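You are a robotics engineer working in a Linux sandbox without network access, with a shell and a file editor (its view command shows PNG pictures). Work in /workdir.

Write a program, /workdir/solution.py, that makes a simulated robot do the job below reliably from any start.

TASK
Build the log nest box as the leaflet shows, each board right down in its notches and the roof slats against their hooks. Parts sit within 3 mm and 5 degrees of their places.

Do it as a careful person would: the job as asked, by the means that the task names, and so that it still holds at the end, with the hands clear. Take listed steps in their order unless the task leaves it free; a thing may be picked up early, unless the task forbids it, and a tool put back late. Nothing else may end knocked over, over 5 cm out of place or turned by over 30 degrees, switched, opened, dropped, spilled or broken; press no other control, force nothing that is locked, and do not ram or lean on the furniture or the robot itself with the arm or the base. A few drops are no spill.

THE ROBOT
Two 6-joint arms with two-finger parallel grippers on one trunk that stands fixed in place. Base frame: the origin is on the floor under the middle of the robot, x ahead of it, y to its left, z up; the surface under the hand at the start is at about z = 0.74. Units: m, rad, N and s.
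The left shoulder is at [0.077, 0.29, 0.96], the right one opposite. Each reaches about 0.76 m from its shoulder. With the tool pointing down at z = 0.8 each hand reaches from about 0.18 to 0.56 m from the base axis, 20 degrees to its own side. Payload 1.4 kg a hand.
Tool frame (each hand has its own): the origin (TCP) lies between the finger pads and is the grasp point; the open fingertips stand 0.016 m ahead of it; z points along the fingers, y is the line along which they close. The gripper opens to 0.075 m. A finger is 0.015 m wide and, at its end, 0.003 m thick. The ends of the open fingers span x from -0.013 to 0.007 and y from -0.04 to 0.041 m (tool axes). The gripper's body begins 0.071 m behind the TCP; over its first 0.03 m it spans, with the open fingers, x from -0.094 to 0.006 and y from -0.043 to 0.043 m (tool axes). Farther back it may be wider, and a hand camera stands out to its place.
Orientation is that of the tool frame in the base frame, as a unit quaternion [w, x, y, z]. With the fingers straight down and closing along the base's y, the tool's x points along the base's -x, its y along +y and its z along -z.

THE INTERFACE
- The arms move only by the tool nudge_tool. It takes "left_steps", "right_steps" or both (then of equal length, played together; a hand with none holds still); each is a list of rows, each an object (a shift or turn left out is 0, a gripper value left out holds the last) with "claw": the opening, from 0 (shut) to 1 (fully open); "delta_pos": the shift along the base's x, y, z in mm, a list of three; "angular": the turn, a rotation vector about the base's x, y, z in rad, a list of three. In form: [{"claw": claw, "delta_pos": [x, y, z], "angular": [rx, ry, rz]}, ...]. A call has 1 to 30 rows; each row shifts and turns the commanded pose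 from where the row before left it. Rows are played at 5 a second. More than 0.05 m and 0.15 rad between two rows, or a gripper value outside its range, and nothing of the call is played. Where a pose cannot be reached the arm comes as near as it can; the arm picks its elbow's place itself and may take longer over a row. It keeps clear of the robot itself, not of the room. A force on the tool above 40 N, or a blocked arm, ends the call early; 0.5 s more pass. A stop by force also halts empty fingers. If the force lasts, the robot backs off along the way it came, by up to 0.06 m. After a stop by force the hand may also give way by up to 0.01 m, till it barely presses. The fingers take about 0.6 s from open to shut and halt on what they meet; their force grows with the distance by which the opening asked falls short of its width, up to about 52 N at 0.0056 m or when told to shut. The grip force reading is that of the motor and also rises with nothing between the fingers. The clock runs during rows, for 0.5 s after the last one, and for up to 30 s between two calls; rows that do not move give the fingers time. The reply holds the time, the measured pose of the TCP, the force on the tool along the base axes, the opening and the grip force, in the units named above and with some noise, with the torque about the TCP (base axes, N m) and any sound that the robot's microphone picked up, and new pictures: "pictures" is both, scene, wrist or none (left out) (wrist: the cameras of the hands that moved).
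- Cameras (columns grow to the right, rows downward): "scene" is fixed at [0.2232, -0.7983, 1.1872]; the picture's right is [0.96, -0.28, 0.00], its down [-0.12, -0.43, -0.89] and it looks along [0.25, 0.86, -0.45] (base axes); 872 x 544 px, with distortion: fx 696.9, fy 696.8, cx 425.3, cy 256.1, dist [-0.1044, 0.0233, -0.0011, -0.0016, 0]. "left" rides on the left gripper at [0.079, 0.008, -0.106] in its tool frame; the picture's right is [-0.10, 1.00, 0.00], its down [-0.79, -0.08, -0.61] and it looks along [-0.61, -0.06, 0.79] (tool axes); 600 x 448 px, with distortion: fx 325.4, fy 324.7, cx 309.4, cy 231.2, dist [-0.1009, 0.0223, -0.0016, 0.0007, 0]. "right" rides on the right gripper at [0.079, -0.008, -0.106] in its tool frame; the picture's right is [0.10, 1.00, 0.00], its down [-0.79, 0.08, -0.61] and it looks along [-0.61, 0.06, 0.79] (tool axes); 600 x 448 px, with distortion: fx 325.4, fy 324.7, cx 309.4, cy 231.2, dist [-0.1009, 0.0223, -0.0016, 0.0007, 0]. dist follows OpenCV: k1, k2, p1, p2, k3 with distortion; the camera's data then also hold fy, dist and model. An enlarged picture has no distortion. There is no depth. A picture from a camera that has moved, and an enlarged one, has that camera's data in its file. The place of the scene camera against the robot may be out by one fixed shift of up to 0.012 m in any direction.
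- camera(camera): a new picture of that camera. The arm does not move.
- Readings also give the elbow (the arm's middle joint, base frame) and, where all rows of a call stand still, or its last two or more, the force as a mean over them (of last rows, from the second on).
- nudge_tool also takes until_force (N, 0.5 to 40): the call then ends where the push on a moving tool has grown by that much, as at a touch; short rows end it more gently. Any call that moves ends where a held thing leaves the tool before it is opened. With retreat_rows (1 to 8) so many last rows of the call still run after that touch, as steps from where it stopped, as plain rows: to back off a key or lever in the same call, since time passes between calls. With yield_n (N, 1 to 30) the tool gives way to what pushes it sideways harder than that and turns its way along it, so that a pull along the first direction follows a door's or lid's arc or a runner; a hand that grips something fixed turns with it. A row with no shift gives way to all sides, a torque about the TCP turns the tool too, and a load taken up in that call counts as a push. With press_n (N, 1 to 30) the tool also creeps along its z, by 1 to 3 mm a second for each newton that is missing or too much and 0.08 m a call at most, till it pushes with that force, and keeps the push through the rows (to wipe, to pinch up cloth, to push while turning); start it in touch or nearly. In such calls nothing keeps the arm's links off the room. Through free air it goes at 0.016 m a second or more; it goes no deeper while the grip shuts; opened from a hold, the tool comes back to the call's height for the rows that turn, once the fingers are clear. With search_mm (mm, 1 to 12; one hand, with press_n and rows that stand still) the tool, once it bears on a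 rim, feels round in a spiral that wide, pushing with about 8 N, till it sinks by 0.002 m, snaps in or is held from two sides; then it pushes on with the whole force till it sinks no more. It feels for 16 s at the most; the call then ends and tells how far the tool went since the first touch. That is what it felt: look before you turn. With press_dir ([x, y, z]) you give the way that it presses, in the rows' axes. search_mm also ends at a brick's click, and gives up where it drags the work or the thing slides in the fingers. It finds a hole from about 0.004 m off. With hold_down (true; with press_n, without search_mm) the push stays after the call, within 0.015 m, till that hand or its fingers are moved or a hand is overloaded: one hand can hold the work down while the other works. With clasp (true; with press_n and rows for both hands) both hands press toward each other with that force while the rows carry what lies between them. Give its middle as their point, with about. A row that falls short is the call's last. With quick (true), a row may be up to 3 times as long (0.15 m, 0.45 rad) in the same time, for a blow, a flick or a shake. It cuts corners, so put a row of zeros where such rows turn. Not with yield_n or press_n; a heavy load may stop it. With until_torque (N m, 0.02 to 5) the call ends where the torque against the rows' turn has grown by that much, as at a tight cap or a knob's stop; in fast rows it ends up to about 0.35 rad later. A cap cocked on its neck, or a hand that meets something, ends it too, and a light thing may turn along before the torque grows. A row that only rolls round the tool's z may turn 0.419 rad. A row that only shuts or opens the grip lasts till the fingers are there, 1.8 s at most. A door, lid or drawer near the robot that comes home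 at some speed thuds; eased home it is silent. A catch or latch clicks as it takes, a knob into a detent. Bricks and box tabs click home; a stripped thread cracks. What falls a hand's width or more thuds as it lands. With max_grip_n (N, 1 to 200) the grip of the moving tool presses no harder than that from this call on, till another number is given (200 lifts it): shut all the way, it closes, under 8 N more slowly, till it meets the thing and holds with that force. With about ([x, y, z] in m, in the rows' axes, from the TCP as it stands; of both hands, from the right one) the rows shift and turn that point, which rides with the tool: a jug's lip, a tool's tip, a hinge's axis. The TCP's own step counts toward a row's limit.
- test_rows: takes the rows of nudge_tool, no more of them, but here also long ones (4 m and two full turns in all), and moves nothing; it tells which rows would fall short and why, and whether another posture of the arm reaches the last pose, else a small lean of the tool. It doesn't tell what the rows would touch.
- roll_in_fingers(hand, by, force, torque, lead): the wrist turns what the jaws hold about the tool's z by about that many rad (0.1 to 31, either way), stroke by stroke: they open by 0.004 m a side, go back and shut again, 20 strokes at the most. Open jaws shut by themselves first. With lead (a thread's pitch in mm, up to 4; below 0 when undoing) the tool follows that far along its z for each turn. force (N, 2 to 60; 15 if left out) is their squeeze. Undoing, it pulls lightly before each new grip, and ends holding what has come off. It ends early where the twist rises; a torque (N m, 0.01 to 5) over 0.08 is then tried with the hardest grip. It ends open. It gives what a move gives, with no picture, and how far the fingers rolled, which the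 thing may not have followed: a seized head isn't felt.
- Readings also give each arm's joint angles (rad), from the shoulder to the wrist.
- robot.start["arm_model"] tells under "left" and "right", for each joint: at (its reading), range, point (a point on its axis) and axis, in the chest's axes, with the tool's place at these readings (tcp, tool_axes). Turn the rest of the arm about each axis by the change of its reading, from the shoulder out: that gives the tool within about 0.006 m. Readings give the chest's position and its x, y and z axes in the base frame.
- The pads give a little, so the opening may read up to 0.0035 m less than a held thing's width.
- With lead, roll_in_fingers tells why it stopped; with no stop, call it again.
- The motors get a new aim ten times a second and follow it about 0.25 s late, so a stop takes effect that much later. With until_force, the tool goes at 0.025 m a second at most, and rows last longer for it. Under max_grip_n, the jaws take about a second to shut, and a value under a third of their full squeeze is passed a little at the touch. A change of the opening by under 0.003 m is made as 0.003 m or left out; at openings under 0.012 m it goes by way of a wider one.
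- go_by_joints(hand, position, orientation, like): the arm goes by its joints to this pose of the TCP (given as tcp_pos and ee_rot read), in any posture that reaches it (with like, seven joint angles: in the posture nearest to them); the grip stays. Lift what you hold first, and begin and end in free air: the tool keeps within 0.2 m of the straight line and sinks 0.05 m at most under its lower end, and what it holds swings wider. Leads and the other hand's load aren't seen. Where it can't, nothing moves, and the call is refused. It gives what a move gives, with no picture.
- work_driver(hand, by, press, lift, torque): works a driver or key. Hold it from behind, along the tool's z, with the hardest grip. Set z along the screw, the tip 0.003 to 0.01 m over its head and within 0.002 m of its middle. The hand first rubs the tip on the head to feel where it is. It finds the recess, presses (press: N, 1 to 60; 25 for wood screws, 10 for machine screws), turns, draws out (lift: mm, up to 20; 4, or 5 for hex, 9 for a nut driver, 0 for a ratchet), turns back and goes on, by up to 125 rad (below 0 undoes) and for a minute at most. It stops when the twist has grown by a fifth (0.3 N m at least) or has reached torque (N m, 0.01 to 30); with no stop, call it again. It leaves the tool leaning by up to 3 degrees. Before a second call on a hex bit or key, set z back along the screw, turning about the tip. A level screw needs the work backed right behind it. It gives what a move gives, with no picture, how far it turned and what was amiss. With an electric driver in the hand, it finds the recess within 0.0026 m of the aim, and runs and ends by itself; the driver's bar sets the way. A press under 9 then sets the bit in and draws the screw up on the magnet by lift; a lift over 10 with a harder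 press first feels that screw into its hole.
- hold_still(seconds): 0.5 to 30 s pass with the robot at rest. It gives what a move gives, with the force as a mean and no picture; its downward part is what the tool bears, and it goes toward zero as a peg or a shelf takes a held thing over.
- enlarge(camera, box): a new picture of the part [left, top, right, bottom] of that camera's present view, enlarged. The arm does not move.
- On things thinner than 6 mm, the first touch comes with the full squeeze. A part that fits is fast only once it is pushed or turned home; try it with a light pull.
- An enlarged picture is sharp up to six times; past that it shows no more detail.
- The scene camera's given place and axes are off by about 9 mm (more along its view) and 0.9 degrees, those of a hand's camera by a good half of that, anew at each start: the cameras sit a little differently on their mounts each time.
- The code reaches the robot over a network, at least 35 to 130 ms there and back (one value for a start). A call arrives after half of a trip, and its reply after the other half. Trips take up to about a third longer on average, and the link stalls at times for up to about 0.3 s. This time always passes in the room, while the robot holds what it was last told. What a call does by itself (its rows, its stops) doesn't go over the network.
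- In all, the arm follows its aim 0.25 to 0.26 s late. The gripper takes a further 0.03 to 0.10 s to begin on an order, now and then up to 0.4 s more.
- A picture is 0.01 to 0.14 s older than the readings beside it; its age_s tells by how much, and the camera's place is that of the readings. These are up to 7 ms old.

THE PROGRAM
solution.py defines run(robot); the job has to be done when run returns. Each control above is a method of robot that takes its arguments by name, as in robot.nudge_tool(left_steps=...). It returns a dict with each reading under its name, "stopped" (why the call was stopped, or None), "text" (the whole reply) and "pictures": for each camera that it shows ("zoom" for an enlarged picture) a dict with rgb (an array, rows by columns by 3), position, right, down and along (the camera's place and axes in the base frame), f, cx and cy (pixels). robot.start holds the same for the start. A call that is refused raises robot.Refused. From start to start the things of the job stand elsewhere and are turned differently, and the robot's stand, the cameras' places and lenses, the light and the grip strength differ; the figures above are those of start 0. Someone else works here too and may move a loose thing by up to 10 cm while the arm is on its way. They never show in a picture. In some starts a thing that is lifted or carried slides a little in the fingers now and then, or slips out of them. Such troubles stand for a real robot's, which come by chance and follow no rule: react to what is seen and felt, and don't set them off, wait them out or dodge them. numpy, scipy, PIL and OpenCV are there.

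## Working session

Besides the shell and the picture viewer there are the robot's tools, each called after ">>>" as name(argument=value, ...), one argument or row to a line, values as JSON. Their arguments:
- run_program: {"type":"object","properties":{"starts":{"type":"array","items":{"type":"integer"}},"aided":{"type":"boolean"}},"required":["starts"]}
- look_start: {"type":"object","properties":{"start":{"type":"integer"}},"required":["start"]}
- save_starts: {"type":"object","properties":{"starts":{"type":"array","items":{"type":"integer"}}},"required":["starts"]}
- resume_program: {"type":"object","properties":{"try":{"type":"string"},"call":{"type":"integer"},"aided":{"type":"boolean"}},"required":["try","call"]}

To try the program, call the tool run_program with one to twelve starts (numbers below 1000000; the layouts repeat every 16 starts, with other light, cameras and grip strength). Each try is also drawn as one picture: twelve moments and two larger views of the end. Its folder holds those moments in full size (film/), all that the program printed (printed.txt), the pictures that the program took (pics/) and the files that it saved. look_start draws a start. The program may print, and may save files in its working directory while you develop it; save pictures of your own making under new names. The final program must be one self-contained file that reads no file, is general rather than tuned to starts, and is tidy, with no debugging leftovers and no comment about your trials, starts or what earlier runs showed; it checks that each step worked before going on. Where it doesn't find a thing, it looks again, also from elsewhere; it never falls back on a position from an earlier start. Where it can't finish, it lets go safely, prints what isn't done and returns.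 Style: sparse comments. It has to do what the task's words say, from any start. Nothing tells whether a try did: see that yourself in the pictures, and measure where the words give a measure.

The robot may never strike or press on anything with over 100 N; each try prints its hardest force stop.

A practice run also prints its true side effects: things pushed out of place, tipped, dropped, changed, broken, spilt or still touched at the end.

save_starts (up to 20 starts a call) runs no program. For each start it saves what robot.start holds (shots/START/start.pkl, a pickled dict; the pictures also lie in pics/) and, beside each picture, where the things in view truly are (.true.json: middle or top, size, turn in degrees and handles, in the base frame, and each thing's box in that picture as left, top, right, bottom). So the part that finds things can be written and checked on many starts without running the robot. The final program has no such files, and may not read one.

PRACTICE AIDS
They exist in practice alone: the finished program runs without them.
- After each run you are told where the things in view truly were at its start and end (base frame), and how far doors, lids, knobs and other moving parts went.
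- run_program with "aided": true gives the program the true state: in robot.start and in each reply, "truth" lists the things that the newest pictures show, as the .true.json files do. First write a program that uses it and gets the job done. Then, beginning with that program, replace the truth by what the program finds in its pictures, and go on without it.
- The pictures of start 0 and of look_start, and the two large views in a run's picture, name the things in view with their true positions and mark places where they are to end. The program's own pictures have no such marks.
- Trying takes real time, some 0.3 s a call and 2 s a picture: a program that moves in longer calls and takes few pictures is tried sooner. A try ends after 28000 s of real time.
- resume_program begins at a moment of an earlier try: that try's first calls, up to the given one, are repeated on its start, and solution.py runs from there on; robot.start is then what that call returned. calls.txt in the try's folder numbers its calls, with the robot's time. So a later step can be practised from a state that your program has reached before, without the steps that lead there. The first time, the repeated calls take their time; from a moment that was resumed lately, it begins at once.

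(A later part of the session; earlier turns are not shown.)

```bash
cd /workdir && cat src/c_vision.py src/d_belief.py
```

```text
# ---------------------------------------------------------------- pictures and edge fitting

def camera_pose(picture):
    u, _, v = np.linalg.svd(np.array([picture["right"], picture["down"], picture["along"]]).T)
    return pose(picture["position"], u @ v)


class View:
    """An undistorted picture from a camera, with the hand that stands in its way."""

    def __init__(self, picture, camera, hand=None):
        self.rgb, self.camera, self.hand = picture["rgb"], camera, hand
        self.f, self.centre = picture["f"], np.array([picture["cx"], picture["cy"]])
        self.size = np.array(self.rgb.shape[1::-1])
        self.tone = np.log(cv2.GaussianBlur(self.rgb.astype(np.float32), (0, 0), 0.8) + 20)
        self.grid = np.mgrid[3:self.size[0]:6, 3:self.size[1]:6].reshape(2, -1).T.astype(float)

    def balance(self, mat, weight):
        """Makes the tones relative to the mat's shade. Refines that shade from this picture and returns it."""
        shades, rays = self.lookup(self.grid[None])[0] @ SHADE, self.rays(self.grid)
        hand, spots = cast(self.eye, rays, self.riders)[1] == 0, self.ground(rays)
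        if mat is None:
            mat = np.r_[4.7, np.median(shades[hand], 0)[1:] - self.hand.shades.mean(0)[1:]]
        shades, found = shades[~hand & (np.abs(spots[:, :2] - [0.4, 0]) < [0.2, 0.4]).all(1)], mat
        for window in (0.05, 0.035) if weight else (0.07, 0.045, 0.035):
            alike = shades[np.all(np.abs(shades - found) < [0.7, window, window], 1)]
            found = np.median(alike, 0) if len(alike) > 60 else found
        mat = np.r_[found[0], (mat[1:] * weight + found[1:] * (len(alike) + 1)) / (weight + len(alike) + 1)]
        self.tone -= (mat @ np.linalg.inv(SHADE)).astype(np.float32)
        return mat, weight + len(alike)

    @property
    def eye(self):
        return self.camera.T[:3, 3]

    @property
    def riders(self):
        return [Body(self.hand, self.camera.T @ inv(self.camera.local))] if self.hand else []

    def project(self, points):
        c = (points - self.eye) @ self.camera.T[:3, :3]
        return c[..., :2] / np.maximum(c[..., 2:], 1e-3) * self.f + self.centre, c[..., 2]

    def rays(self, pixels):
        c = np.concatenate([(pixels - self.centre) / self.f, np.ones(pixels.shape[:-1] + (1,))], -1)
        return c @ self.camera.T[:3, :3].T

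    def ground(self, rays, height=MAT):
        return self.eye + rays * (height - self.eye[2]) / np.minimum(rays[..., 2:], -1e-3)

    def inside(self, pixels, margin=2):
        return np.all((pixels >= margin) & (pixels <= self.size - 1 - margin), -1)

    def frames(self, shape, T):
        return self.inside(self.project(apply(T, shape.corners))[0], -4).all()

    def lookup(self, pixels):
        p = pixels.astype(np.float32)
        return cv2.remap(self.tone, p[..., 0], p[..., 1], cv2.INTER_LINEAR, borderMode=cv2.BORDER_REPLICATE)

    def patches(self):
        """For each kind of part, a half-size map of where its shades are near."""
        return {s: cv2.dilate(s.like(self.tone[::2, ::2]).astype(np.uint8), np.ones((3, 3))) for s in KIT}

    def halved(self, points):
        at = (self.project(points)[0].clip(-9, 9999) * 0.5 + 0.25).astype(np.int32).clip(0, self.size // 2 - 1)
        return at[..., 1], at[..., 0]

    def edge_maps(self):
        """Half-size maps of edges in brightness and in hue, one for each of twelve directions."""
        small = cv2.resize(self.tone, None, fx=0.5, fy=0.5, interpolation=cv2.INTER_AREA)
        small, maps = cv2.GaussianBlur(small, (0, 0), 0.5), []
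        for plane in (small.mean(2), 2 * (small[..., 0] - small[..., 1])):
            gx, gy = (cv2.Sobel(plane, cv2.CV_32F, *d, scale=0.125) for d in ((1, 0), (0, 1)))
            size = np.hypot(gx, gy) + 1e-6
            for a in np.arange(12) * 30 * DEG:
                facing = np.clip((gx * math.cos(a) + gy * math.sin(a)) / size, 0, 1) ** 6
                maps.append(cv2.GaussianBlur(facing * size / (size + 0.06), (0, 0), 0.8))
        maps = np.array(maps)
        maps[:, [0, -1]] = maps[:, :, [0, -1]] = 0
        return maps

    def segments(self):
        """Straight edges in the picture, longest first."""
        planes = self.tone.mean(2) * 95 + 150, (self.tone[..., 0] - self.tone[..., 1]) * 200 + 100
        found = [cv2.createLineSegmentDetector().detect(p.clip(0, 255).astype(np.uint8))[0] for p in planes]
        ends = np.vstack([np.zeros((0, 1, 4))] + [f for f in found if f is not None]).reshape(-1, 2, 2)
        length = np.linalg.norm(ends[:, 1] - ends[:, 0], axis=1)
        order = np.argsort(-length)
        return ends[order[length[order] > 22]]


def cast(origin, rays, bodies):
    """For each ray: the depth of the first hit, the body's index (or -1) and the face's normal."""
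    depth, index, normal = np.full(len(rays), np.inf), np.full(len(rays), -1), np.tile(Z, (len(rays), 1))
    for k, body in enumerate(bodies):
        shape, R = body.shape, body.T[:3, :3]
        o, d = (origin - body.T[:3, 3]) @ R, rays @ R + 1e-12
        a, b = (shape.low - o) / d, (shape.high - o) / d
        near, far = np.minimum(a, b).max(1), np.maximum(a, b).min(1)
        some = np.flatnonzero((near < far) & (far > 0) & (near < depth))
        if not len(some):
            continue
        slope = (d[some] @ shape.planes[..., :3].reshape(-1, 3).T).reshape(len(some), *shape.planes.shape[:2]) + 1e-15
        t = -(shape.planes[..., :3] @ o + shape.planes[..., 3]) / slope
        entry = np.where(slope < 0, t, -np.inf)
        first = entry.max(2)
        first[(first > np.where(slope > 0, t, np.inf).min(2)) | (first < 0)] = np.inf
        piece, rows = first.argmin(1), np.arange(len(some))
        hit = first[rows, piece] < depth[some]
        face = entry[rows, piece].argmax(1)
        depth[some[hit]], index[some[hit]] = first[rows, piece][hit], k
        normal[some[hit]] = shape.planes[piece[hit], face[hit], :3] @ R.T
    return depth, index, normal


def expected_tone(index, normal, bodies):
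    tones = np.array([b.shape.tone for b in bodies] + [np.zeros(3)])[index]
    return tones + np.log(0.65 + 0.35 * np.clip(normal[:, 2:], -0.5, 1))


class Edges:
    """Points on the edges of some bodies that one view should show, each with the contrast to expect."""

    def __init__(self, view, targets, others=(), spacing=6.0):
        riders = view.riders
        bodies = targets + [b for b in others if b not in targets] + riders
        self.view, self.targets = view, targets
        owner, local, tangent = [], [], []
        for k, body in enumerate(targets):
            ends = body.shape.edges
            px, depth = view.project(apply(body.T, ends))
            counts = np.minimum(np.linalg.norm(px[:, 1] - px[:, 0], axis=1) / spacing + 0.4, 70).astype(int)
            counts[depth.min(1) < 0.01] = 0
            which = np.repeat(np.arange(len(ends)), counts)
            along = (np.arange(len(which)) - np.repeat(np.cumsum(counts) - counts, counts) + 0.5) / counts[which]
            step = ends[which, 1] - ends[which, 0]
            owner.append(np.full(len(which), k))
            local.append(ends[which, 0] + along[:, None] * step)
            tangent.append(step / np.linalg.norm(step, axis=1, keepdims=True) @ body.T[:3, :3].T)
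        self.owner, self.local, tangent = np.concatenate(owner), np.vstack(local), np.vstack(tangent)
        points = self.points()
        px, depth = view.project(points)
        along = view.project(points + tangent * 1e-4)[0] - px
        self.normal = along[:, ::-1] * [1, -1] / (np.linalg.norm(along, axis=1, keepdims=True) + 1e-12)
        keep = view.inside(px, 4)
        keep[keep] = cast(view.eye, view.rays(px[keep]), bodies)[0] > depth[keep] - 0.6 * MM
        self.keep(keep)
        px, n = px[keep], keep.sum()
        offsets = np.array([-3.0, -0.6, 0.6, 3.0])[:, None, None]
        _, index, facing = cast(view.eye, view.rays(px + offsets * self.normal).reshape(-1, 3), bodies)
        tone, index = expected_tone(index, facing, bodies).reshape(4, n, 3), index.reshape(4, n)
        self.contrast = tone[2] - tone[1]
        self.open = (index[1] < 0) != (index[2] < 0)
        clutter = np.maximum(np.linalg.norm(tone[0] - tone[1], axis=1), np.linalg.norm(tone[3] - tone[2], axis=1))
        size = np.linalg.norm(self.contrast, axis=1)
        racked = points[keep, 2] < MAT + 0.009
        self.weight = np.clip(size / 0.5, 0, 1) * np.where(clutter > 0.15, 0.4, 1.0) * np.where(racked, 0.3, 1.0)
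        self.keep((size > 0.1) & np.all(index < len(bodies) - len(riders), 0))

    def keep(self, mask):
        for name in ("owner", "local", "normal", "contrast", "open", "weight"):
            if hasattr(self, name):
                setattr(self, name, getattr(self, name)[mask])

    def points(self):
        T = np.array([b.T for b in self.targets])[self.owner]
        return np.einsum("nij,nj->ni", T[:, :3, :3], self.local) + T[:, :3, 3]

    def match(self, reach):
        """Finds up to three candidate places for each point along its normal, with their strengths."""
        self.found = self.strength = np.zeros((0, 3))
        if not len(self.owner):
            return
        px = self.view.project(self.points())[0]
        offsets = np.arange(-reach - 1, reach + 1.01, 0.5)
        line = px[:, None] + offsets[None, :, None] * self.normal[:, None]
        side = 1.5 * (self.normal[:, ::-1] * [1, -1])[:, None]
        colour = np.exp(sum(self.view.lookup(line + k * side) for k in (-1, 0, 1)) / 3)
        slope = (colour[:, 4:] - colour[:, :-4]) / colour.mean(1, keepdims=True)
        unit = self.contrast / np.linalg.norm(self.contrast, axis=1, keepdims=True)
        unsigned = np.where(self.open, 0.6, 0.15)[:, None] * np.linalg.norm(slope, axis=2)
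        s = np.maximum(np.einsum("nkc,nc->nk", slope, unit), unsigned)
        peak = np.where((s[:, 1:-1] > s[:, :-2]) & (s[:, 1:-1] >= s[:, 2:]), s[:, 1:-1], 0)
        best = np.argsort(-peak, axis=1)[:, :3]
        a, b, c = (np.take_along_axis(s, best + k, 1) for k in range(3))
        fine = np.clip(0.5 * (a - c) / np.minimum(a - 2 * b + c, -1e-9), -0.5, 0.5)
        self.found = np.sum(px * self.normal, 1)[:, None] + offsets[best + 3] + 0.5 * fine
        strength = np.take_along_axis(peak, best, 1)
        self.strength = np.clip((strength - 0.03) / 0.12, 0, 1) * np.sqrt(strength / (strength[:, :1] + 1e-9))

    def residuals(self, scale):
        """The miss in pixels of the likeliest candidate of each point, and how much to believe it."""
        miss = self.found - np.sum(self.view.project(self.points())[0] * self.normal, 1)[:, None]
        belief = self.strength / (1 + (miss / scale) ** 2) ** 2
        pick = belief.argmax(1)[:, None]
        return np.take_along_axis(miss, pick, 1)[:, 0], np.take_along_axis(belief, pick, 1)[:, 0]

    def gradients(self):
        """The points, and how each one's pixel moves along its normal as it moves in the room."""
        points, R = self.points(), self.view.camera.T[:3, :3]
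        c = (points - self.view.eye) @ R
        g = np.c_[self.normal, -np.sum(self.normal * c[:, :2], 1) / c[:, 2]] * self.view.f / c[:, 2:]
        return points, g @ R.T

    def scores(self, points):
        """For each row of trial places (one for every point), how much like these edges the picture is there."""
        parts = np.c_[self.contrast.mean(1), 2 * (self.contrast[:, 0] - self.contrast[:, 1])]
        channel = np.abs(parts).argmax(1)
        toward = self.normal * np.sign(parts[np.arange(len(parts)), channel])[:, None]
        direction, at = np.round(np.arctan2(toward[:, 1], toward[:, 0]) / (30 * DEG)).astype(int), self.view.halved(points)
        same, opposite = (self.view.edge_maps[(channel * 12 + (direction + k) % 12, *at)] for k in (0, 6))
        return np.maximum(same, 0.6 * self.open * opposite) @ self.weight / (self.weight.sum() + 3)

    def tally(self):
        """For each body: how much edge should show, and how much of it does."""
        self.match(3)
        n = len(self.targets)
        return np.bincount(self.owner, self.weight, n), np.bincount(self.owner, self.residuals(1.5)[1] * self.weight, n)

    def agreement(self):
        """The share of the edges that shows: of all, and of those that fix the first body along its length."""
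        self.match(3)
        belief, slope = self.residuals(1.5)[1], self.gradients()[1]
        lengthwise = self.weight * (np.abs(slope @ self.targets[0].T[:3, 0]) > 0.25 * np.linalg.norm(slope, axis=1))
        return belief @ self.weight / (self.weight.sum() + 3), belief @ lengthwise / (lengthwise.sum() + 1)


def solve(view, bodies, others, means, covariance, stages=((8, 3.0), (4, 1.5), (3, 1.0))):
    """Moves the camera and the bodies to fit the picture, given their joint prior. Returns the new covariance."""
    things, information = [view.camera] + bodies, np.linalg.inv(covariance)
    for reach, scale in stages:
        edges = Edges(view, bodies, others)
        edges.match(reach)
        rows = np.arange(len(edges.owner))
        for step in range(5):
            miss, belief = edges.residuals(scale * max(1.0, 2.0 - 0.5 * step))
            points, slope = edges.gradients()
            origins = np.array([b.T[:3, 3] for b in bodies])[edges.owner]
            J = np.zeros((len(rows), len(things), 6))
            J[:, 0] = -np.c_[slope, np.cross(points - view.eye, slope)]
            J[rows, edges.owner + 1] = np.c_[slope, np.cross(points - origins, slope)]
            J, w = J.reshape(len(rows), 6 * len(things)), belief * edges.weight / (1.5 * scale) ** 2
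            H = information + J.T @ (J * w[:, None])
            pull = information @ np.concatenate([difference(T, t.T) for T, t in zip(means, things)])
            for thing, d in zip(things, np.linalg.solve(H, pull + J.T @ (miss * w)).reshape(-1, 6)):
                thing.T = nudged(thing.T, d)
    return np.linalg.inv(H)


def likeliest_motion(edges, T, covariance, samples=3000):
    """Tries motions of all the edges about T, drawn from a covariance, and returns the best as a transform."""
    edges.keep(np.arange(len(edges.owner)) % (len(edges.owner) // 160 + 1) == 0)
    levers, random = edges.points() - T[:3, 3], np.random.default_rng(0)
    root, best = np.linalg.cholesky(covariance), np.zeros((1, 6))
    for width in (1.3, 0.4, 0.15):
        z = np.vstack([best, best[np.arange(samples) % len(best)] + width * random.standard_normal((samples, 6))])
        d = z @ root.T
        moved = levers @ Rotation.from_rotvec(d[:, 3:]).as_matrix().transpose(0, 2, 1) + d[:, None, :3] + T[:3, 3]
        best = z[np.argsort(0.002 * (z * z).sum(1) - edges.scores(moved))[:10]]
    return nudged(T, root @ best[0]) @ inv(T)


def resting_guesses(view, segment, shape, rest, height):
    """Poses of a resting shape that lay one of its long upper edges on a straight edge in the picture."""
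    rays = view.rays(segment)
    n = np.cross(*rays)
    ends = apply(shift(z=height) @ rest, shape.edges)
    long = np.linalg.norm(ends[:, 1] - ends[:, 0], axis=1) > 0.07
    upper = ends[:, :, 2].max(1) > height + 0.011
    seen = set()
    for a, b in ends[long & upper]:
        u, middle = b - a, (a + b) / 2
        ray = rays.mean(0)
        on = view.eye + ray * (middle[2] - view.eye[2]) / ray[2]
        ratio = -n[2] * u[2] / (norm(n[:2]) * norm(u[:2]) + 1e-12)
        if abs(ratio) > 1 or ray[2] > -0.15:
            continue
        for sign in (1, -1):
            yaw = math.atan2(n[1], n[0]) - math.atan2(u[1], u[0]) + sign * math.acos(ratio)
            T = turn(Z * yaw)
            T = pose(on - apply(T, middle)) @ T @ shift(z=height) @ rest
            key = tuple(np.round(np.r_[T[:3, 3], np.sort(apply(T, shape.corners)[:, 0])[:8]], 4))
            if key not in seen:
                seen.add(key)
                yield T, np.cross(n, Z) / norm(n[:2])


def purity(view, body, others):
    """The share of what should show of a body that has its shades."""
    corners = view.project(apply(body.T, body.shape.corners))[0].clip(0, view.size - 1)
    pixels = np.stack(np.meshgrid(*np.linspace(corners.min(0), corners.max(0), 28).T), -1).reshape(-1, 2)
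    rays = view.rays(pixels)
    depth, index, _ = cast(view.eye, rays, [body] + [b for b in others if b is not body] + view.riders)
    racked = view.eye[2] + rays[:, 2] * depth.clip(0, 9) < MAT + 0.01 * (body.shape is not SLAT and body.T[2, 2] > 0.9)
    pixels = pixels[(index == 0) & ~racked] if np.any((index == 0) & ~racked) else pixels[index == 0]
    return body.shape.like(view.lookup(pixels[None])[0]).mean() if len(pixels) else 0.5


# ---------------------------------------------------------------- what is known, and how well

class Belief:
    """A Kalman filter over the arms' errors and the poses of cameras and parts. Parents come before their riders."""

    def __init__(self):
        self.sizes, self.P = {}, np.zeros((0, 0))

    def block(self, thing):
        start = sum(self.sizes[t] for t in itertools.takewhile(lambda t: t is not thing, self.sizes))
        return slice(start, start + self.sizes[thing])

    def add(self, thing, covariance):
        self.sizes[thing], self.P = len(covariance), block_diag(self.P, covariance)
        return thing

    def drop(self, thing):
        block = self.block(thing)
        self.P = np.delete(np.delete(self.P, block, 0), block, 1)
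        del self.sizes[thing]

    def blur(self, thing, covariance, keep=1.0):
        block = self.block(thing)
        self.P[block] *= np.reshape(keep, (-1, 1))
        self.P[:, block] *= keep
        self.P[block, block] += covariance

    def refresh(self):
        for thing in self.sizes:
            thing.refresh()

    def jacobian(self, thing):
        J = np.zeros((6, len(self.P)))
        J[:, self.block(thing)] = thing.levers()
        return J + carry(thing.T[:3, 3] - thing.parent.T[:3, 3]) @ self.jacobian(thing.parent) if thing.parent else J

    def between(self, thing, other):
        """The covariance of one thing's pose as seen from another."""
        J = self.jacobian(thing) - carry(thing.T[:3, 3] - other.T[:3, 3]) @ self.jacobian(other)
        return J @ self.P @ J.T

    def prior(self, things):
        """The things' joint prior, as poses, covariance and the gain that leads back to the state."""
        found = [t.T for t in things]
        self.refresh()
        means, J = [t.T for t in things], np.vstack([self.jacobian(t) for t in things])
        for thing, T in zip(things, found):
            thing.T = T
        S = J @ self.P @ J.T
        return means, S, np.linalg.solve(S, J @ self.P).T

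    def absorb(self, things, covariance):
        """Takes in the poses that the things have been fitted to, and their covariance."""
        means, S, gain = self.prior(things)
        step = gain @ np.concatenate([difference(t.T, T) for t, T in zip(things, means)])
        self.P -= gain @ (S - covariance) @ gain.T
        self.P = (self.P + self.P.T) / 2
        for thing in self.sizes:
            thing.correct(step[self.block(thing)])
        self.refresh()
```

```bash
cd /workdir && cat src/e_arm.py src/f_bench.py
```

```text
# ---------------------------------------------------------------- one arm

class Slipped(Exception):
    """A step did not go as planned; the scene has to be looked at again."""


class Arm:
    """Moves one hand to true poses. Its errors: joint offsets, sag per N m, backlash, the base's place, and the rest."""
    OFFSET, SAG, LASH, BASE, REST = slice(0, 6), slice(6, 12), slice(12, 18), slice(18, 24), slice(24, 30)
    USUAL = 1e-3 * np.ravel([[0, 0, 0, 55, 0, 0], [0, 0.8, 1, 12, 4, 0], [-2, 0, 0, 0, -1, 0], [15, 0, -2, 0, -7, 0], [0] * 6])
    SPREAD = 1e-3 * np.ravel([[20, 15, 15, 35, 50, 50], [0, 1, 1.5, 6, 5, 0], [1.5, 0, 0, 0, 1, 1], [7, 7, 6, 6, 6, 0],
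                              [1.2, 1.2, 1.2, 5, 5, 5]])
    parent = None

    def __init__(self, robot, side, belief):
        start = robot.start
        self.robot, self.side, self.belief = robot, side, belief
        self.sign = 1 if side == "left" else -1
        self.chain = Chain(start["arm_model"][side], start["chest position"])
        self.errors, self.lash, self.trim = self.USUAL.copy(), np.zeros(6), np.zeros(6)
        self.held, self.width, self.mat, self.setbacks = None, 0.0, (None, 0), []
        self.read = self.command = self.reading(start)
        self.q, self.gap, self.T = self.chain.inverse(self.read), start[side + "_finger_gap"], self.truly(self.read)
        self.mount = inv(self.read) @ camera_pose(start["pictures"][side])
        self.frame = [0, 0, *start["pictures"][side]["rgb"].shape[1::-1]]
        belief.add(self, np.diag(self.SPREAD ** 2))
        loose = spun(self.mount) @ scatter((3, 3, 7), 0.35) @ spun(self.mount).T
        self.camera = belief.add(Body(None, self.T @ self.mount, self), loose)

    def reading(self, reply):
        return pose(reply[self.side + "_tcp_pos"], Rotation.from_quat(np.roll(reply[self.side + "_ee_rot"], -1)).as_matrix())

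    def load(self, q):
        """Roughly the torque that gravity puts on each joint."""
        T, points, axes = self.chain.frames(q)
        places = np.array([points[1:3].mean(0), points[2:4].mean(0), points[4], apply(T, [-0.04, 0, -0.12])])
        weights = np.outer([13.0, 9.0, 4.5, 10.0], -Z)
        return np.array([np.cross(places[k:] - p, weights[k:]).sum(0) @ a for k, p, a in zip((0, 0, 1, 2, 3, 3), points, axes)])

    def bent(self, q):
        return q + self.errors[self.OFFSET] + self.errors[self.SAG] * self.load(q) + self.errors[self.LASH] * self.lash

    def truly(self, read):
        q = self.chain.inverse(read)
        T = nudged(read, difference(self.chain.forward(self.bent(q)), self.chain.forward(q)))
        return nudged(T, carry(T[:3, 3] - self.chain.point[0]) @ self.errors[self.BASE] + self.errors[self.REST])

    def aim(self, T):
        """What the readings say when the tool is truly at T."""
        read = T
        for _ in range(3):
            read = nudged(read, difference(T, self.truly(read)))
        return read

    def joints_for(self, T):
        """Roughly the joint readings at any array of true poses, and the reach that each leaves to spare."""
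        q, reach = self.chain.solve(pose(-self.errors[self.BASE][:3]) @ T)
        return q - self.bent(self.q) + self.q, reach

    def slack(self, T, spare=0.012):
        """How far true poses stay from the joints' ends, from the shoulder, and from a straight elbow."""
        q, reach = self.joints_for(T)
        out = np.linalg.norm((T @ np.r_[self.chain.wrist_in_tool, 1])[..., :2] - self.chain.point[0, :2], axis=-1)
        return np.min([reach - spare, out - 0.17, 0.2 * np.minimum(q - self.chain.low, self.chain.high - q).min(-1)], 0)

    def reluctance(self, T):
        """A cost for tool poses like those at which something has gone wrong before."""
        gaps = [np.linalg.norm((T - bad)[..., :3, :] * [4, 4, 4, 70], axis=(-2, -1)) for bad in self.setbacks]
        return sum(5 * np.exp(-gap ** 2 / 2) for gap in gaps)

    @property
    def hand(self):
        return Body(make_hand(round(self.gap / MM)), self.T)

    def bodies(self, T):
        """The hand and the forearm with the tool at T."""
        return [Body(self.hand.shape, T)] + [Body(LIMB, pose(p)) for p in self.chain.forearm(T[None])[:, 0]]

    def levers(self):
        T, points, axes = self.chain.frames(self.bent(self.q))
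        J = np.c_[np.cross(axes, T[:3, 3] - points), axes].T
        return np.c_[J, J * self.load(self.q), J * self.lash, carry(T[:3, 3] - points[0]), np.eye(6)]

    def correct(self, d):
        self.errors += d

    def refresh(self):
        self.T = self.truly(self.read)

    def sense(self, read):
        """Takes a new reading; the part of the error that no joint explains fades with the way gone."""
        d, q = difference(read, self.read), self.chain.inverse(read)
        keep = np.ones(30)
        keep[self.REST] = math.exp(-norm(d[:3]) / 0.2 - norm(d[3:]))
        self.errors *= keep
        self.belief.blur(self, np.diag(self.SPREAD ** 2 * (1 - keep ** 2)), keep)
        self.lash = np.clip(self.lash + (q - self.q) / 0.004, -1, 1)
        self.read, self.q = read, q
        self.belief.refresh()

    def view(self):
        picture = self.robot.enlarge(camera=self.side, box=self.frame)["pictures"]["zoom"]
        self.sense(camera_pose(picture) @ inv(self.mount))
        view = View(picture, self.camera, self.hand.shape)
        self.mat = view.balance(*self.mat)
        return view

    def play(self, poses, gap=None, **options):
        """Runs through commanded poses, a row each. Returns why it stopped early, if it did."""
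        for first in range(0, len(poses), 30):
            rows = []
            for T in poses[first:first + 30]:
                d, self.command = difference(T, self.command), T
                rows.append({"delta_pos": (d[:3] / MM).tolist(), "angular": d[3:].tolist()})
                if gap is not None:
                    rows[-1]["claw"] = min(gap / 0.075, 1.0)
            reply = self.robot.nudge_tool(**{self.side + "_steps": rows}, **options)
            self.gap, self.force = reply[self.side + "_finger_gap"], np.array(reply[self.side + "_force"])
            self.sense(self.reading(reply))
            stopped = reply["stopped"] or ("out of reach" if "out of reach" in reply["text"] else None)
            if stopped:
                self.command = self.read
                return stopped
        return None

    def rows(self, joints, step):
        """Commanded poses along straight legs in joint space, easing in and out of the whole way."""
        joints = np.array(joints)
        fine = np.vstack([np.linspace(a, b, 8, endpoint=False) for a, b in zip(joints, joints[1:])] + [joints[-1]])
        poses = self.chain.forward(fine)
        moves = np.array([difference(b, a) for a, b in zip(poses, poses[1:])])
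        way = np.cumsum(np.maximum(np.linalg.norm(moves[:, :3], axis=1) / step, np.linalg.norm(moves[:, 3:], axis=1) / 0.13))
        count = int(way[-1] + 1.7)
        sizes = np.minimum(1.0, 0.55 * (1 + np.minimum(np.arange(count), np.arange(count)[::-1])))
        sizes = sizes if sizes.sum() >= way[-1] else np.r_[sizes[:1], 1.0, sizes[1:]]
        marks = np.cumsum(sizes) / sizes.sum() * way[-1]
        return self.chain.forward(np.transpose([np.interp(marks, np.r_[0, way], column) for column in fine.T]))

    def move(self, *stations, step=0.04, gap=None):
        """Goes through true poses by the joints."""
        self.trim = np.zeros(6)
        joints = [self.chain.inverse(T) for T in [self.command] + [self.aim(T) for T in stations]]
        return self.play(self.rows(np.clip(joints, self.chain.low + 0.01, self.chain.high - 0.01), step), gap)

    def glide(self, *stations, step=0.012, gap=None, **options):
        """Goes through true poses in straight lines."""
        poses = [self.command]
        for T in stations:
            goal = nudged(self.aim(T), self.trim)
            d = difference(goal, poses[-1])
            poses += between(poses[-1], goal, 1 + int(max(norm(d[:3]), 0.25 * norm(d[3:])) / step))
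        return self.play(poses[1:], gap, **options)

    def miss(self, T):
        d = difference(T, self.T)
        return norm(d[:3] * [1, 1, 0.4]) + 0.04 * norm(d[3:])

    def allow_for_lag(self, gain, axes=(1, 1, 0, 1, 1, 1)):
        """Lets later glides make up for how far the joints' friction now keeps the tool from its command."""
        self.trim = np.clip(gain * difference(self.command, self.read) * axes, -0.004, 0.004)

    def grip(self, gap, **options):
        return self.play([self.command], gap, **options)


# ---------------------------------------------------------------- finding and following the parts

ON_MAT, ANYHOW = scatter((30, 30, 0.3), (0.25, 0.25, 15)), scatter((30, 30, 8), (6, 6, 15))

CELL, CORNER, SPAN = 0.005, np.array([0.1, -0.45]), (120, 180)
CELLS = np.c_[CORNER + CELL * (np.indices(SPAN).reshape(2, -1).T + 0.5), np.full(np.prod(SPAN), MAT)]


class Bench:
    """The parts that have been seen, kept up to date from the hands' cameras."""

    def __init__(self, robot):
        self.belief = Belief()
        self.arms = [Arm(robot, side, self.belief) for side in ("left", "right")]
        self.votes, self.sited, self.last_lost = np.zeros(len(CELLS)), False, None

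    @property
    def parts(self):
        return [t for t in self.belief.sizes if isinstance(t, Body) and t.shape in KIT]

    def other(self, arm):
        return self.arms[arm is self.arms[0]]

    def surroundings(self, view):
        return self.parts + [self.other(view.camera.parent).hand]

    def attach(self, part, parent, local, covariance):
        """From now on the part rides on this parent, or on nothing."""
        self.belief.drop(part)
        part.parent, part.local = parent, local
        self.belief.add(part, covariance)
        self.belief.refresh()

    def family(self, body):
        return [body] + [p for p in self.parts if p.parent is body]

    def fit(self, view, bodies, others):
        """Fits camera and bodies to the picture without yet believing it; returns their covariance."""
        means, covariance, _ = self.belief.prior([view.camera] + bodies)
        return solve(view, bodies, others, means, covariance)

    def align(self, view, bodies, others, move_camera):
        """A coarse search, for when the bodies may show many pixels from where they are expected."""
        edges = Edges(view, bodies, others)
        if not len(edges.owner):
            return
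        lead = bodies[np.bincount(edges.owner, edges.weight).argmax()]
        covariance = self.belief.between(lead, view.camera)
        reach = np.sqrt(np.trace(covariance[:3, :3]) + 0.003 * np.trace(covariance[3:, 3:]))
        if reach * view.f / norm(lead.T[:3, 3] - view.eye) > 4:
            motion = likeliest_motion(edges, lead.T, covariance)
            riding = [p for p in self.parts if p.parent is view.camera.parent]
            for thing in [view.camera] + riding if move_camera else bodies:
                thing.T = (inv(motion) if move_camera else motion) @ thing.T

    def see_fingers(self, view):
        """Finds where the camera really sits on its hand."""
        hand, arm = view.hand, view.camera.parent
        fingers, view.hand = self.belief.add(Body(hand, arm.T, arm), scatter(0.3, 0.1)), None
        self.align(view, [fingers], [], True)
        covariance = self.fit(view, [fingers], [])
        if Edges(view, [fingers]).agreement()[0] > 0.5:
            self.belief.absorb([view.camera, fingers], covariance)
        self.belief.drop(fingers)
        self.belief.refresh()
        view.hand = hand

    def follow(self, view):
        """Fits the known parts to a picture. Returns those it confirms and those it contradicts."""
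        parts, others, doubted = self.parts, self.surroundings(view), []
        due = Edges(view, parts, others).tally()[0] if parts else []
        seen = [p for p, d in zip(parts, due) if d > 4]
        while seen:
            self.belief.refresh()
            fixed = [p for p in seen if not isinstance(p.parent, Arm)]
            for group in [fixed] + [[p] for p in seen if p not in fixed]:
                if group:
                    self.align(view, group, others, group is fixed)
            covariance = self.fit(view, seen, others)
            leads = [p.parent if p.buried else p for p in seen]
            due, shown = np.array(Edges(view, seen, others).tally()) @ [[a is b for a in leads] for b in leads]
            if DEBUG: VERBOSE and DEBUG('  follow', *['%s %.0f/%.0f' % (p.shape.name[-5:], s, d) for p, d, s in zip(seen, due, shown)])
            poor = [s < 0.35 * d or s < 0.6 * d and purity(view, p, others) < 0.35 for p, d, s in zip(leads, due, shown)]
            if not any(poor):
                self.belief.absorb([view.camera] + seen, covariance)
                for part, gain in zip(seen, shown - 0.5 * due):
                    part.trust = min(part.trust + gain, 100)
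                break
            doubted += [p for p, bad, d in zip(leads, poor, due) if bad and d > 15]
            seen = [p for p, bad in zip(seen, poor) if not bad]
        self.belief.refresh()
        return seen, list(dict.fromkeys(doubted))

    def refind(self, view, part):
        """Looks for a part near where it was thought to be, then farther off."""
        family, others, before = self.family(part), self.surroundings(view), self.belief.P.copy()
        if isinstance(part.parent, Arm):
            spreads = [scatter((k, 0.5, k), (1, 1.5 * k, 1)) for k in (5, 12)]
        elif part.shape is FLOOR:
            spreads = [scatter((k, k, 0.1), (0.1, 0.1, 6)) for k in (8, 35)]
        else:
            spreads = [scatter(7, 6)]
        for spread in spreads:
            self.belief.blur(part, spread)
            self.align(view, family, others, False)
            covariance = self.fit(view, family, others)
            due, shown = np.sum(Edges(view, family, others).tally(), 1)
            if DEBUG: DEBUG('  refind', part.shape.name, part.T, shown, due)
            if shown > 0.6 * due + 3 and purity(view, part, others) > 0.6:
                self.belief.absorb([view.camera] + family, covariance)
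                return True
            self.belief.P = before.copy()
            self.belief.refresh()
        return False

    def rate(self, view, body, others):
        """How far the picture speaks for a fitted body; nothing if it speaks against it."""
        edges = Edges(view, [body], others)
        (whole, ends), pure = edges.agreement(), purity(view, body, others)
        if DEBUG: VERBOSE and DEBUG('  rate', body.shape.name, body.T, whole, ends, pure, edges.weight.sum())
        return (whole * pure - 0.4) * edges.weight.sum() * (whole > 0.6 and ends > 0.42 and pure > 0.7), whole * pure

    def try_out(self, view, shape, T, rest):
        """Fits a guessed part, on the mat if that will do, else at any height. Keeps it if the picture bears it out."""
        flat, trials = level(*T[:2, 3], MAT, heading(T @ inv(rest))) @ rest, []
        rivals = [p for p in self.parts if overlap(Body(shape, T), p)]
        others = [p for p in self.parts if p not in rivals]
        if any(p.shape is shape or p.parent for p in rivals):
            return False
        for covariance, handicap in ((ON_MAT, 1.0), (ANYHOW, 0.85)):
            body = self.belief.add(Body(shape, flat), covariance)
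            body.T = T
            self.fit(view, [body], others)
            fitted = self.fit(view, [body], others)
            rating, share = self.rate(view, body, others)
            rivals = [p for p in self.parts if p is not body and overlap(body, p)]
            if rating > sum(p.trust for p in rivals) and not any(p.parent for p in rivals):
                trials.append((rating * handicap, covariance, body.T, view.camera.T, fitted, rivals))
            self.belief.drop(body)
            self.belief.refresh()
            if not 0.25 < share < 0.8:
                break
        if trials:
            rating, covariance, T, camera, fitted, rivals = max(trials, key=lambda t: t[0])
            body = self.belief.add(Body(shape, flat), covariance)
            body.T, body.trust, view.camera.T = T, rating, camera
            self.belief.absorb([view.camera, body], fitted)
            if DEBUG: DEBUG('found', shape.name, body.T, rating, len(rivals))
            for rival in rivals:
                self.forget(rival)
        return bool(trials)

    def forget(self, part):
        if DEBUG: DEBUG('lost', part.shape.name, part.T)
        self.last_lost = part.T[:3, 3]
        for body in self.family(part):
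            self.belief.drop(body)

    def unexplained(self, view, segment):
        """The tones beside a straight edge, unless known parts or the hand account for it."""
        across = np.diff(segment, axis=0)[0, ::-1] * [1, -1]
        pixels = np.linspace(*segment, 7)[1:-1, None] + np.outer((-3, 3), across / norm(across))
        hit = cast(view.eye, view.rays(pixels.reshape(-1, 2)), self.parts + view.riders)[1].reshape(5, 2) >= 0
        return np.median(view.lookup(pixels), 0)[hit.mean(0) < 0.5] if hit.any(1).mean() < 0.7 else np.zeros((0, 3))

    def guesses(self, view, shapes):
        """Likely poses of parts on the straight edges that no known part explains, best first."""
        found, slides = [], np.arange(-0.066, 0.067, 0.003)
        for segment in view.segments:
            spot = view.ground(view.rays(segment.mean(0)), MAT + 0.02)
            if not (0.1 < spot[0] < 0.75 and abs(spot[1]) < 0.65) or norm(spot - view.eye) > 0.6:
                continue
            tones = self.unexplained(view, segment)
            for shape, rest in [(s, rest) for s in shapes if s.like(tones).any() for rest in s.rests]:
                for T, along in resting_guesses(view, segment, shape, rest, MAT):
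                    moves = np.outer(slides, along)[:, None]
                    cover = view.patches[shape][view.halved(apply(T, shape.skin[::3]) + moves)].mean(1)
                    if cover.max() > 0.55:
                        edges = Edges(view, [Body(shape, T)], spacing=9.0)
                        scores = edges.scores(edges.points() + moves) * cover * (edges.weight.sum() > 10)
                        T = pose(moves[scores.argmax(), 0]) @ T
                        if view.frames(shape, T):
                            found.append((scores.max(), shape, T, rest, segment))
        return sorted(found, key=lambda g: -g[0])

    def discover(self, view, shapes):
        """Adds the parts of these shapes that the picture shows and that are not known yet."""
        camera, failed = view.camera.T, []
        for score, shape, T, rest, segment in self.guesses(view, shapes):
            if score < 0.12 or len(failed) > 12:
                break
            again = any(r is rest and norm(T[:3, 3] - p) < 0.012 for r, p in failed)
            if again or not len(self.unexplained(view, segment)):
                continue
            if not self.try_out(view, shape, T, rest):
                failed.append((rest, T[:3, 3]))
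            elif norm(rotvec(view.camera.T @ inv(camera))) > DEG:
                return self.discover(view, shapes)

    def missing(self):
        return [s for s in KIT if sum(p.shape is s and p.trust > 15 for p in self.parts) < s.count]

    def prune(self):
        """Forgets what was barely seen, and the least trusted of a kind that there are too many of."""
        for shape in KIT:
            ranked = sorted((p for p in self.parts if p.shape is shape), key=lambda p: (not p.parent, -p.trust))
            for rank, part in enumerate(ranked):
                if not part.parent and (rank >= shape.count or part.trust < 15):
                    self.forget(part)

    def chart(self, view):
        """Notes where the picture shows bare mat."""
        pixels, depth = view.project(CELLS)
        shown = np.flatnonzero(view.inside(pixels) & (depth > 0) & (np.linalg.norm(CELLS - view.eye, axis=1) < 0.5))
        shown = shown[cast(view.eye, CELLS[shown] - view.eye, self.surroundings(view) + view.riders)[1] < 0]
        if len(shown):
            bare = np.all(np.abs(view.lookup(pixels[shown][None])[0] @ SHADE) < [0.9, 0.035, 0.035], 1)
            self.votes[shown] += np.where(bare, 1, -1) * (0.3 / depth[shown]) ** 2

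    def bare(self, part, poses):
        """The share of a part's outline that would be over bare mat at each of these poses."""
        under = part.shape.distance(apply(inv(part.T), CELLS + 0.005 * Z)) < 0.012
        free = cv2.medianBlur(((self.votes > 0) | under).reshape(SPAN).astype(np.uint8), 3)
        points = 1.04 * part.shape.skin @ poses[:, :2, :3].transpose(0, 2, 1) + poses[:, None, :2, 3]
        return free[tuple(((points - CORNER) / CELL).astype(int).clip(0, np.subtract(SPAN, 1)).T)].mean(0)

    def look(self, arm, search=False, fingers=False):
        """Takes a picture and brings all up to date. Returns the parts that it confirms."""
        view = arm.view()
        if fingers:
            self.see_fingers(view)
        seen, doubted = self.follow(view)
        for part in doubted:
            if part in self.parts and self.refind(view, part):
                seen += self.family(part)
            elif part.parent or len(self.family(part)) > 1:
                part.doubts += 1
            else:
                self.forget(part)
                search = True
        for part in seen:
            part.doubts = 0
        if search:
            self.discover(view, KIT if fingers else self.missing())
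            self.chart(view)
        return seen
```

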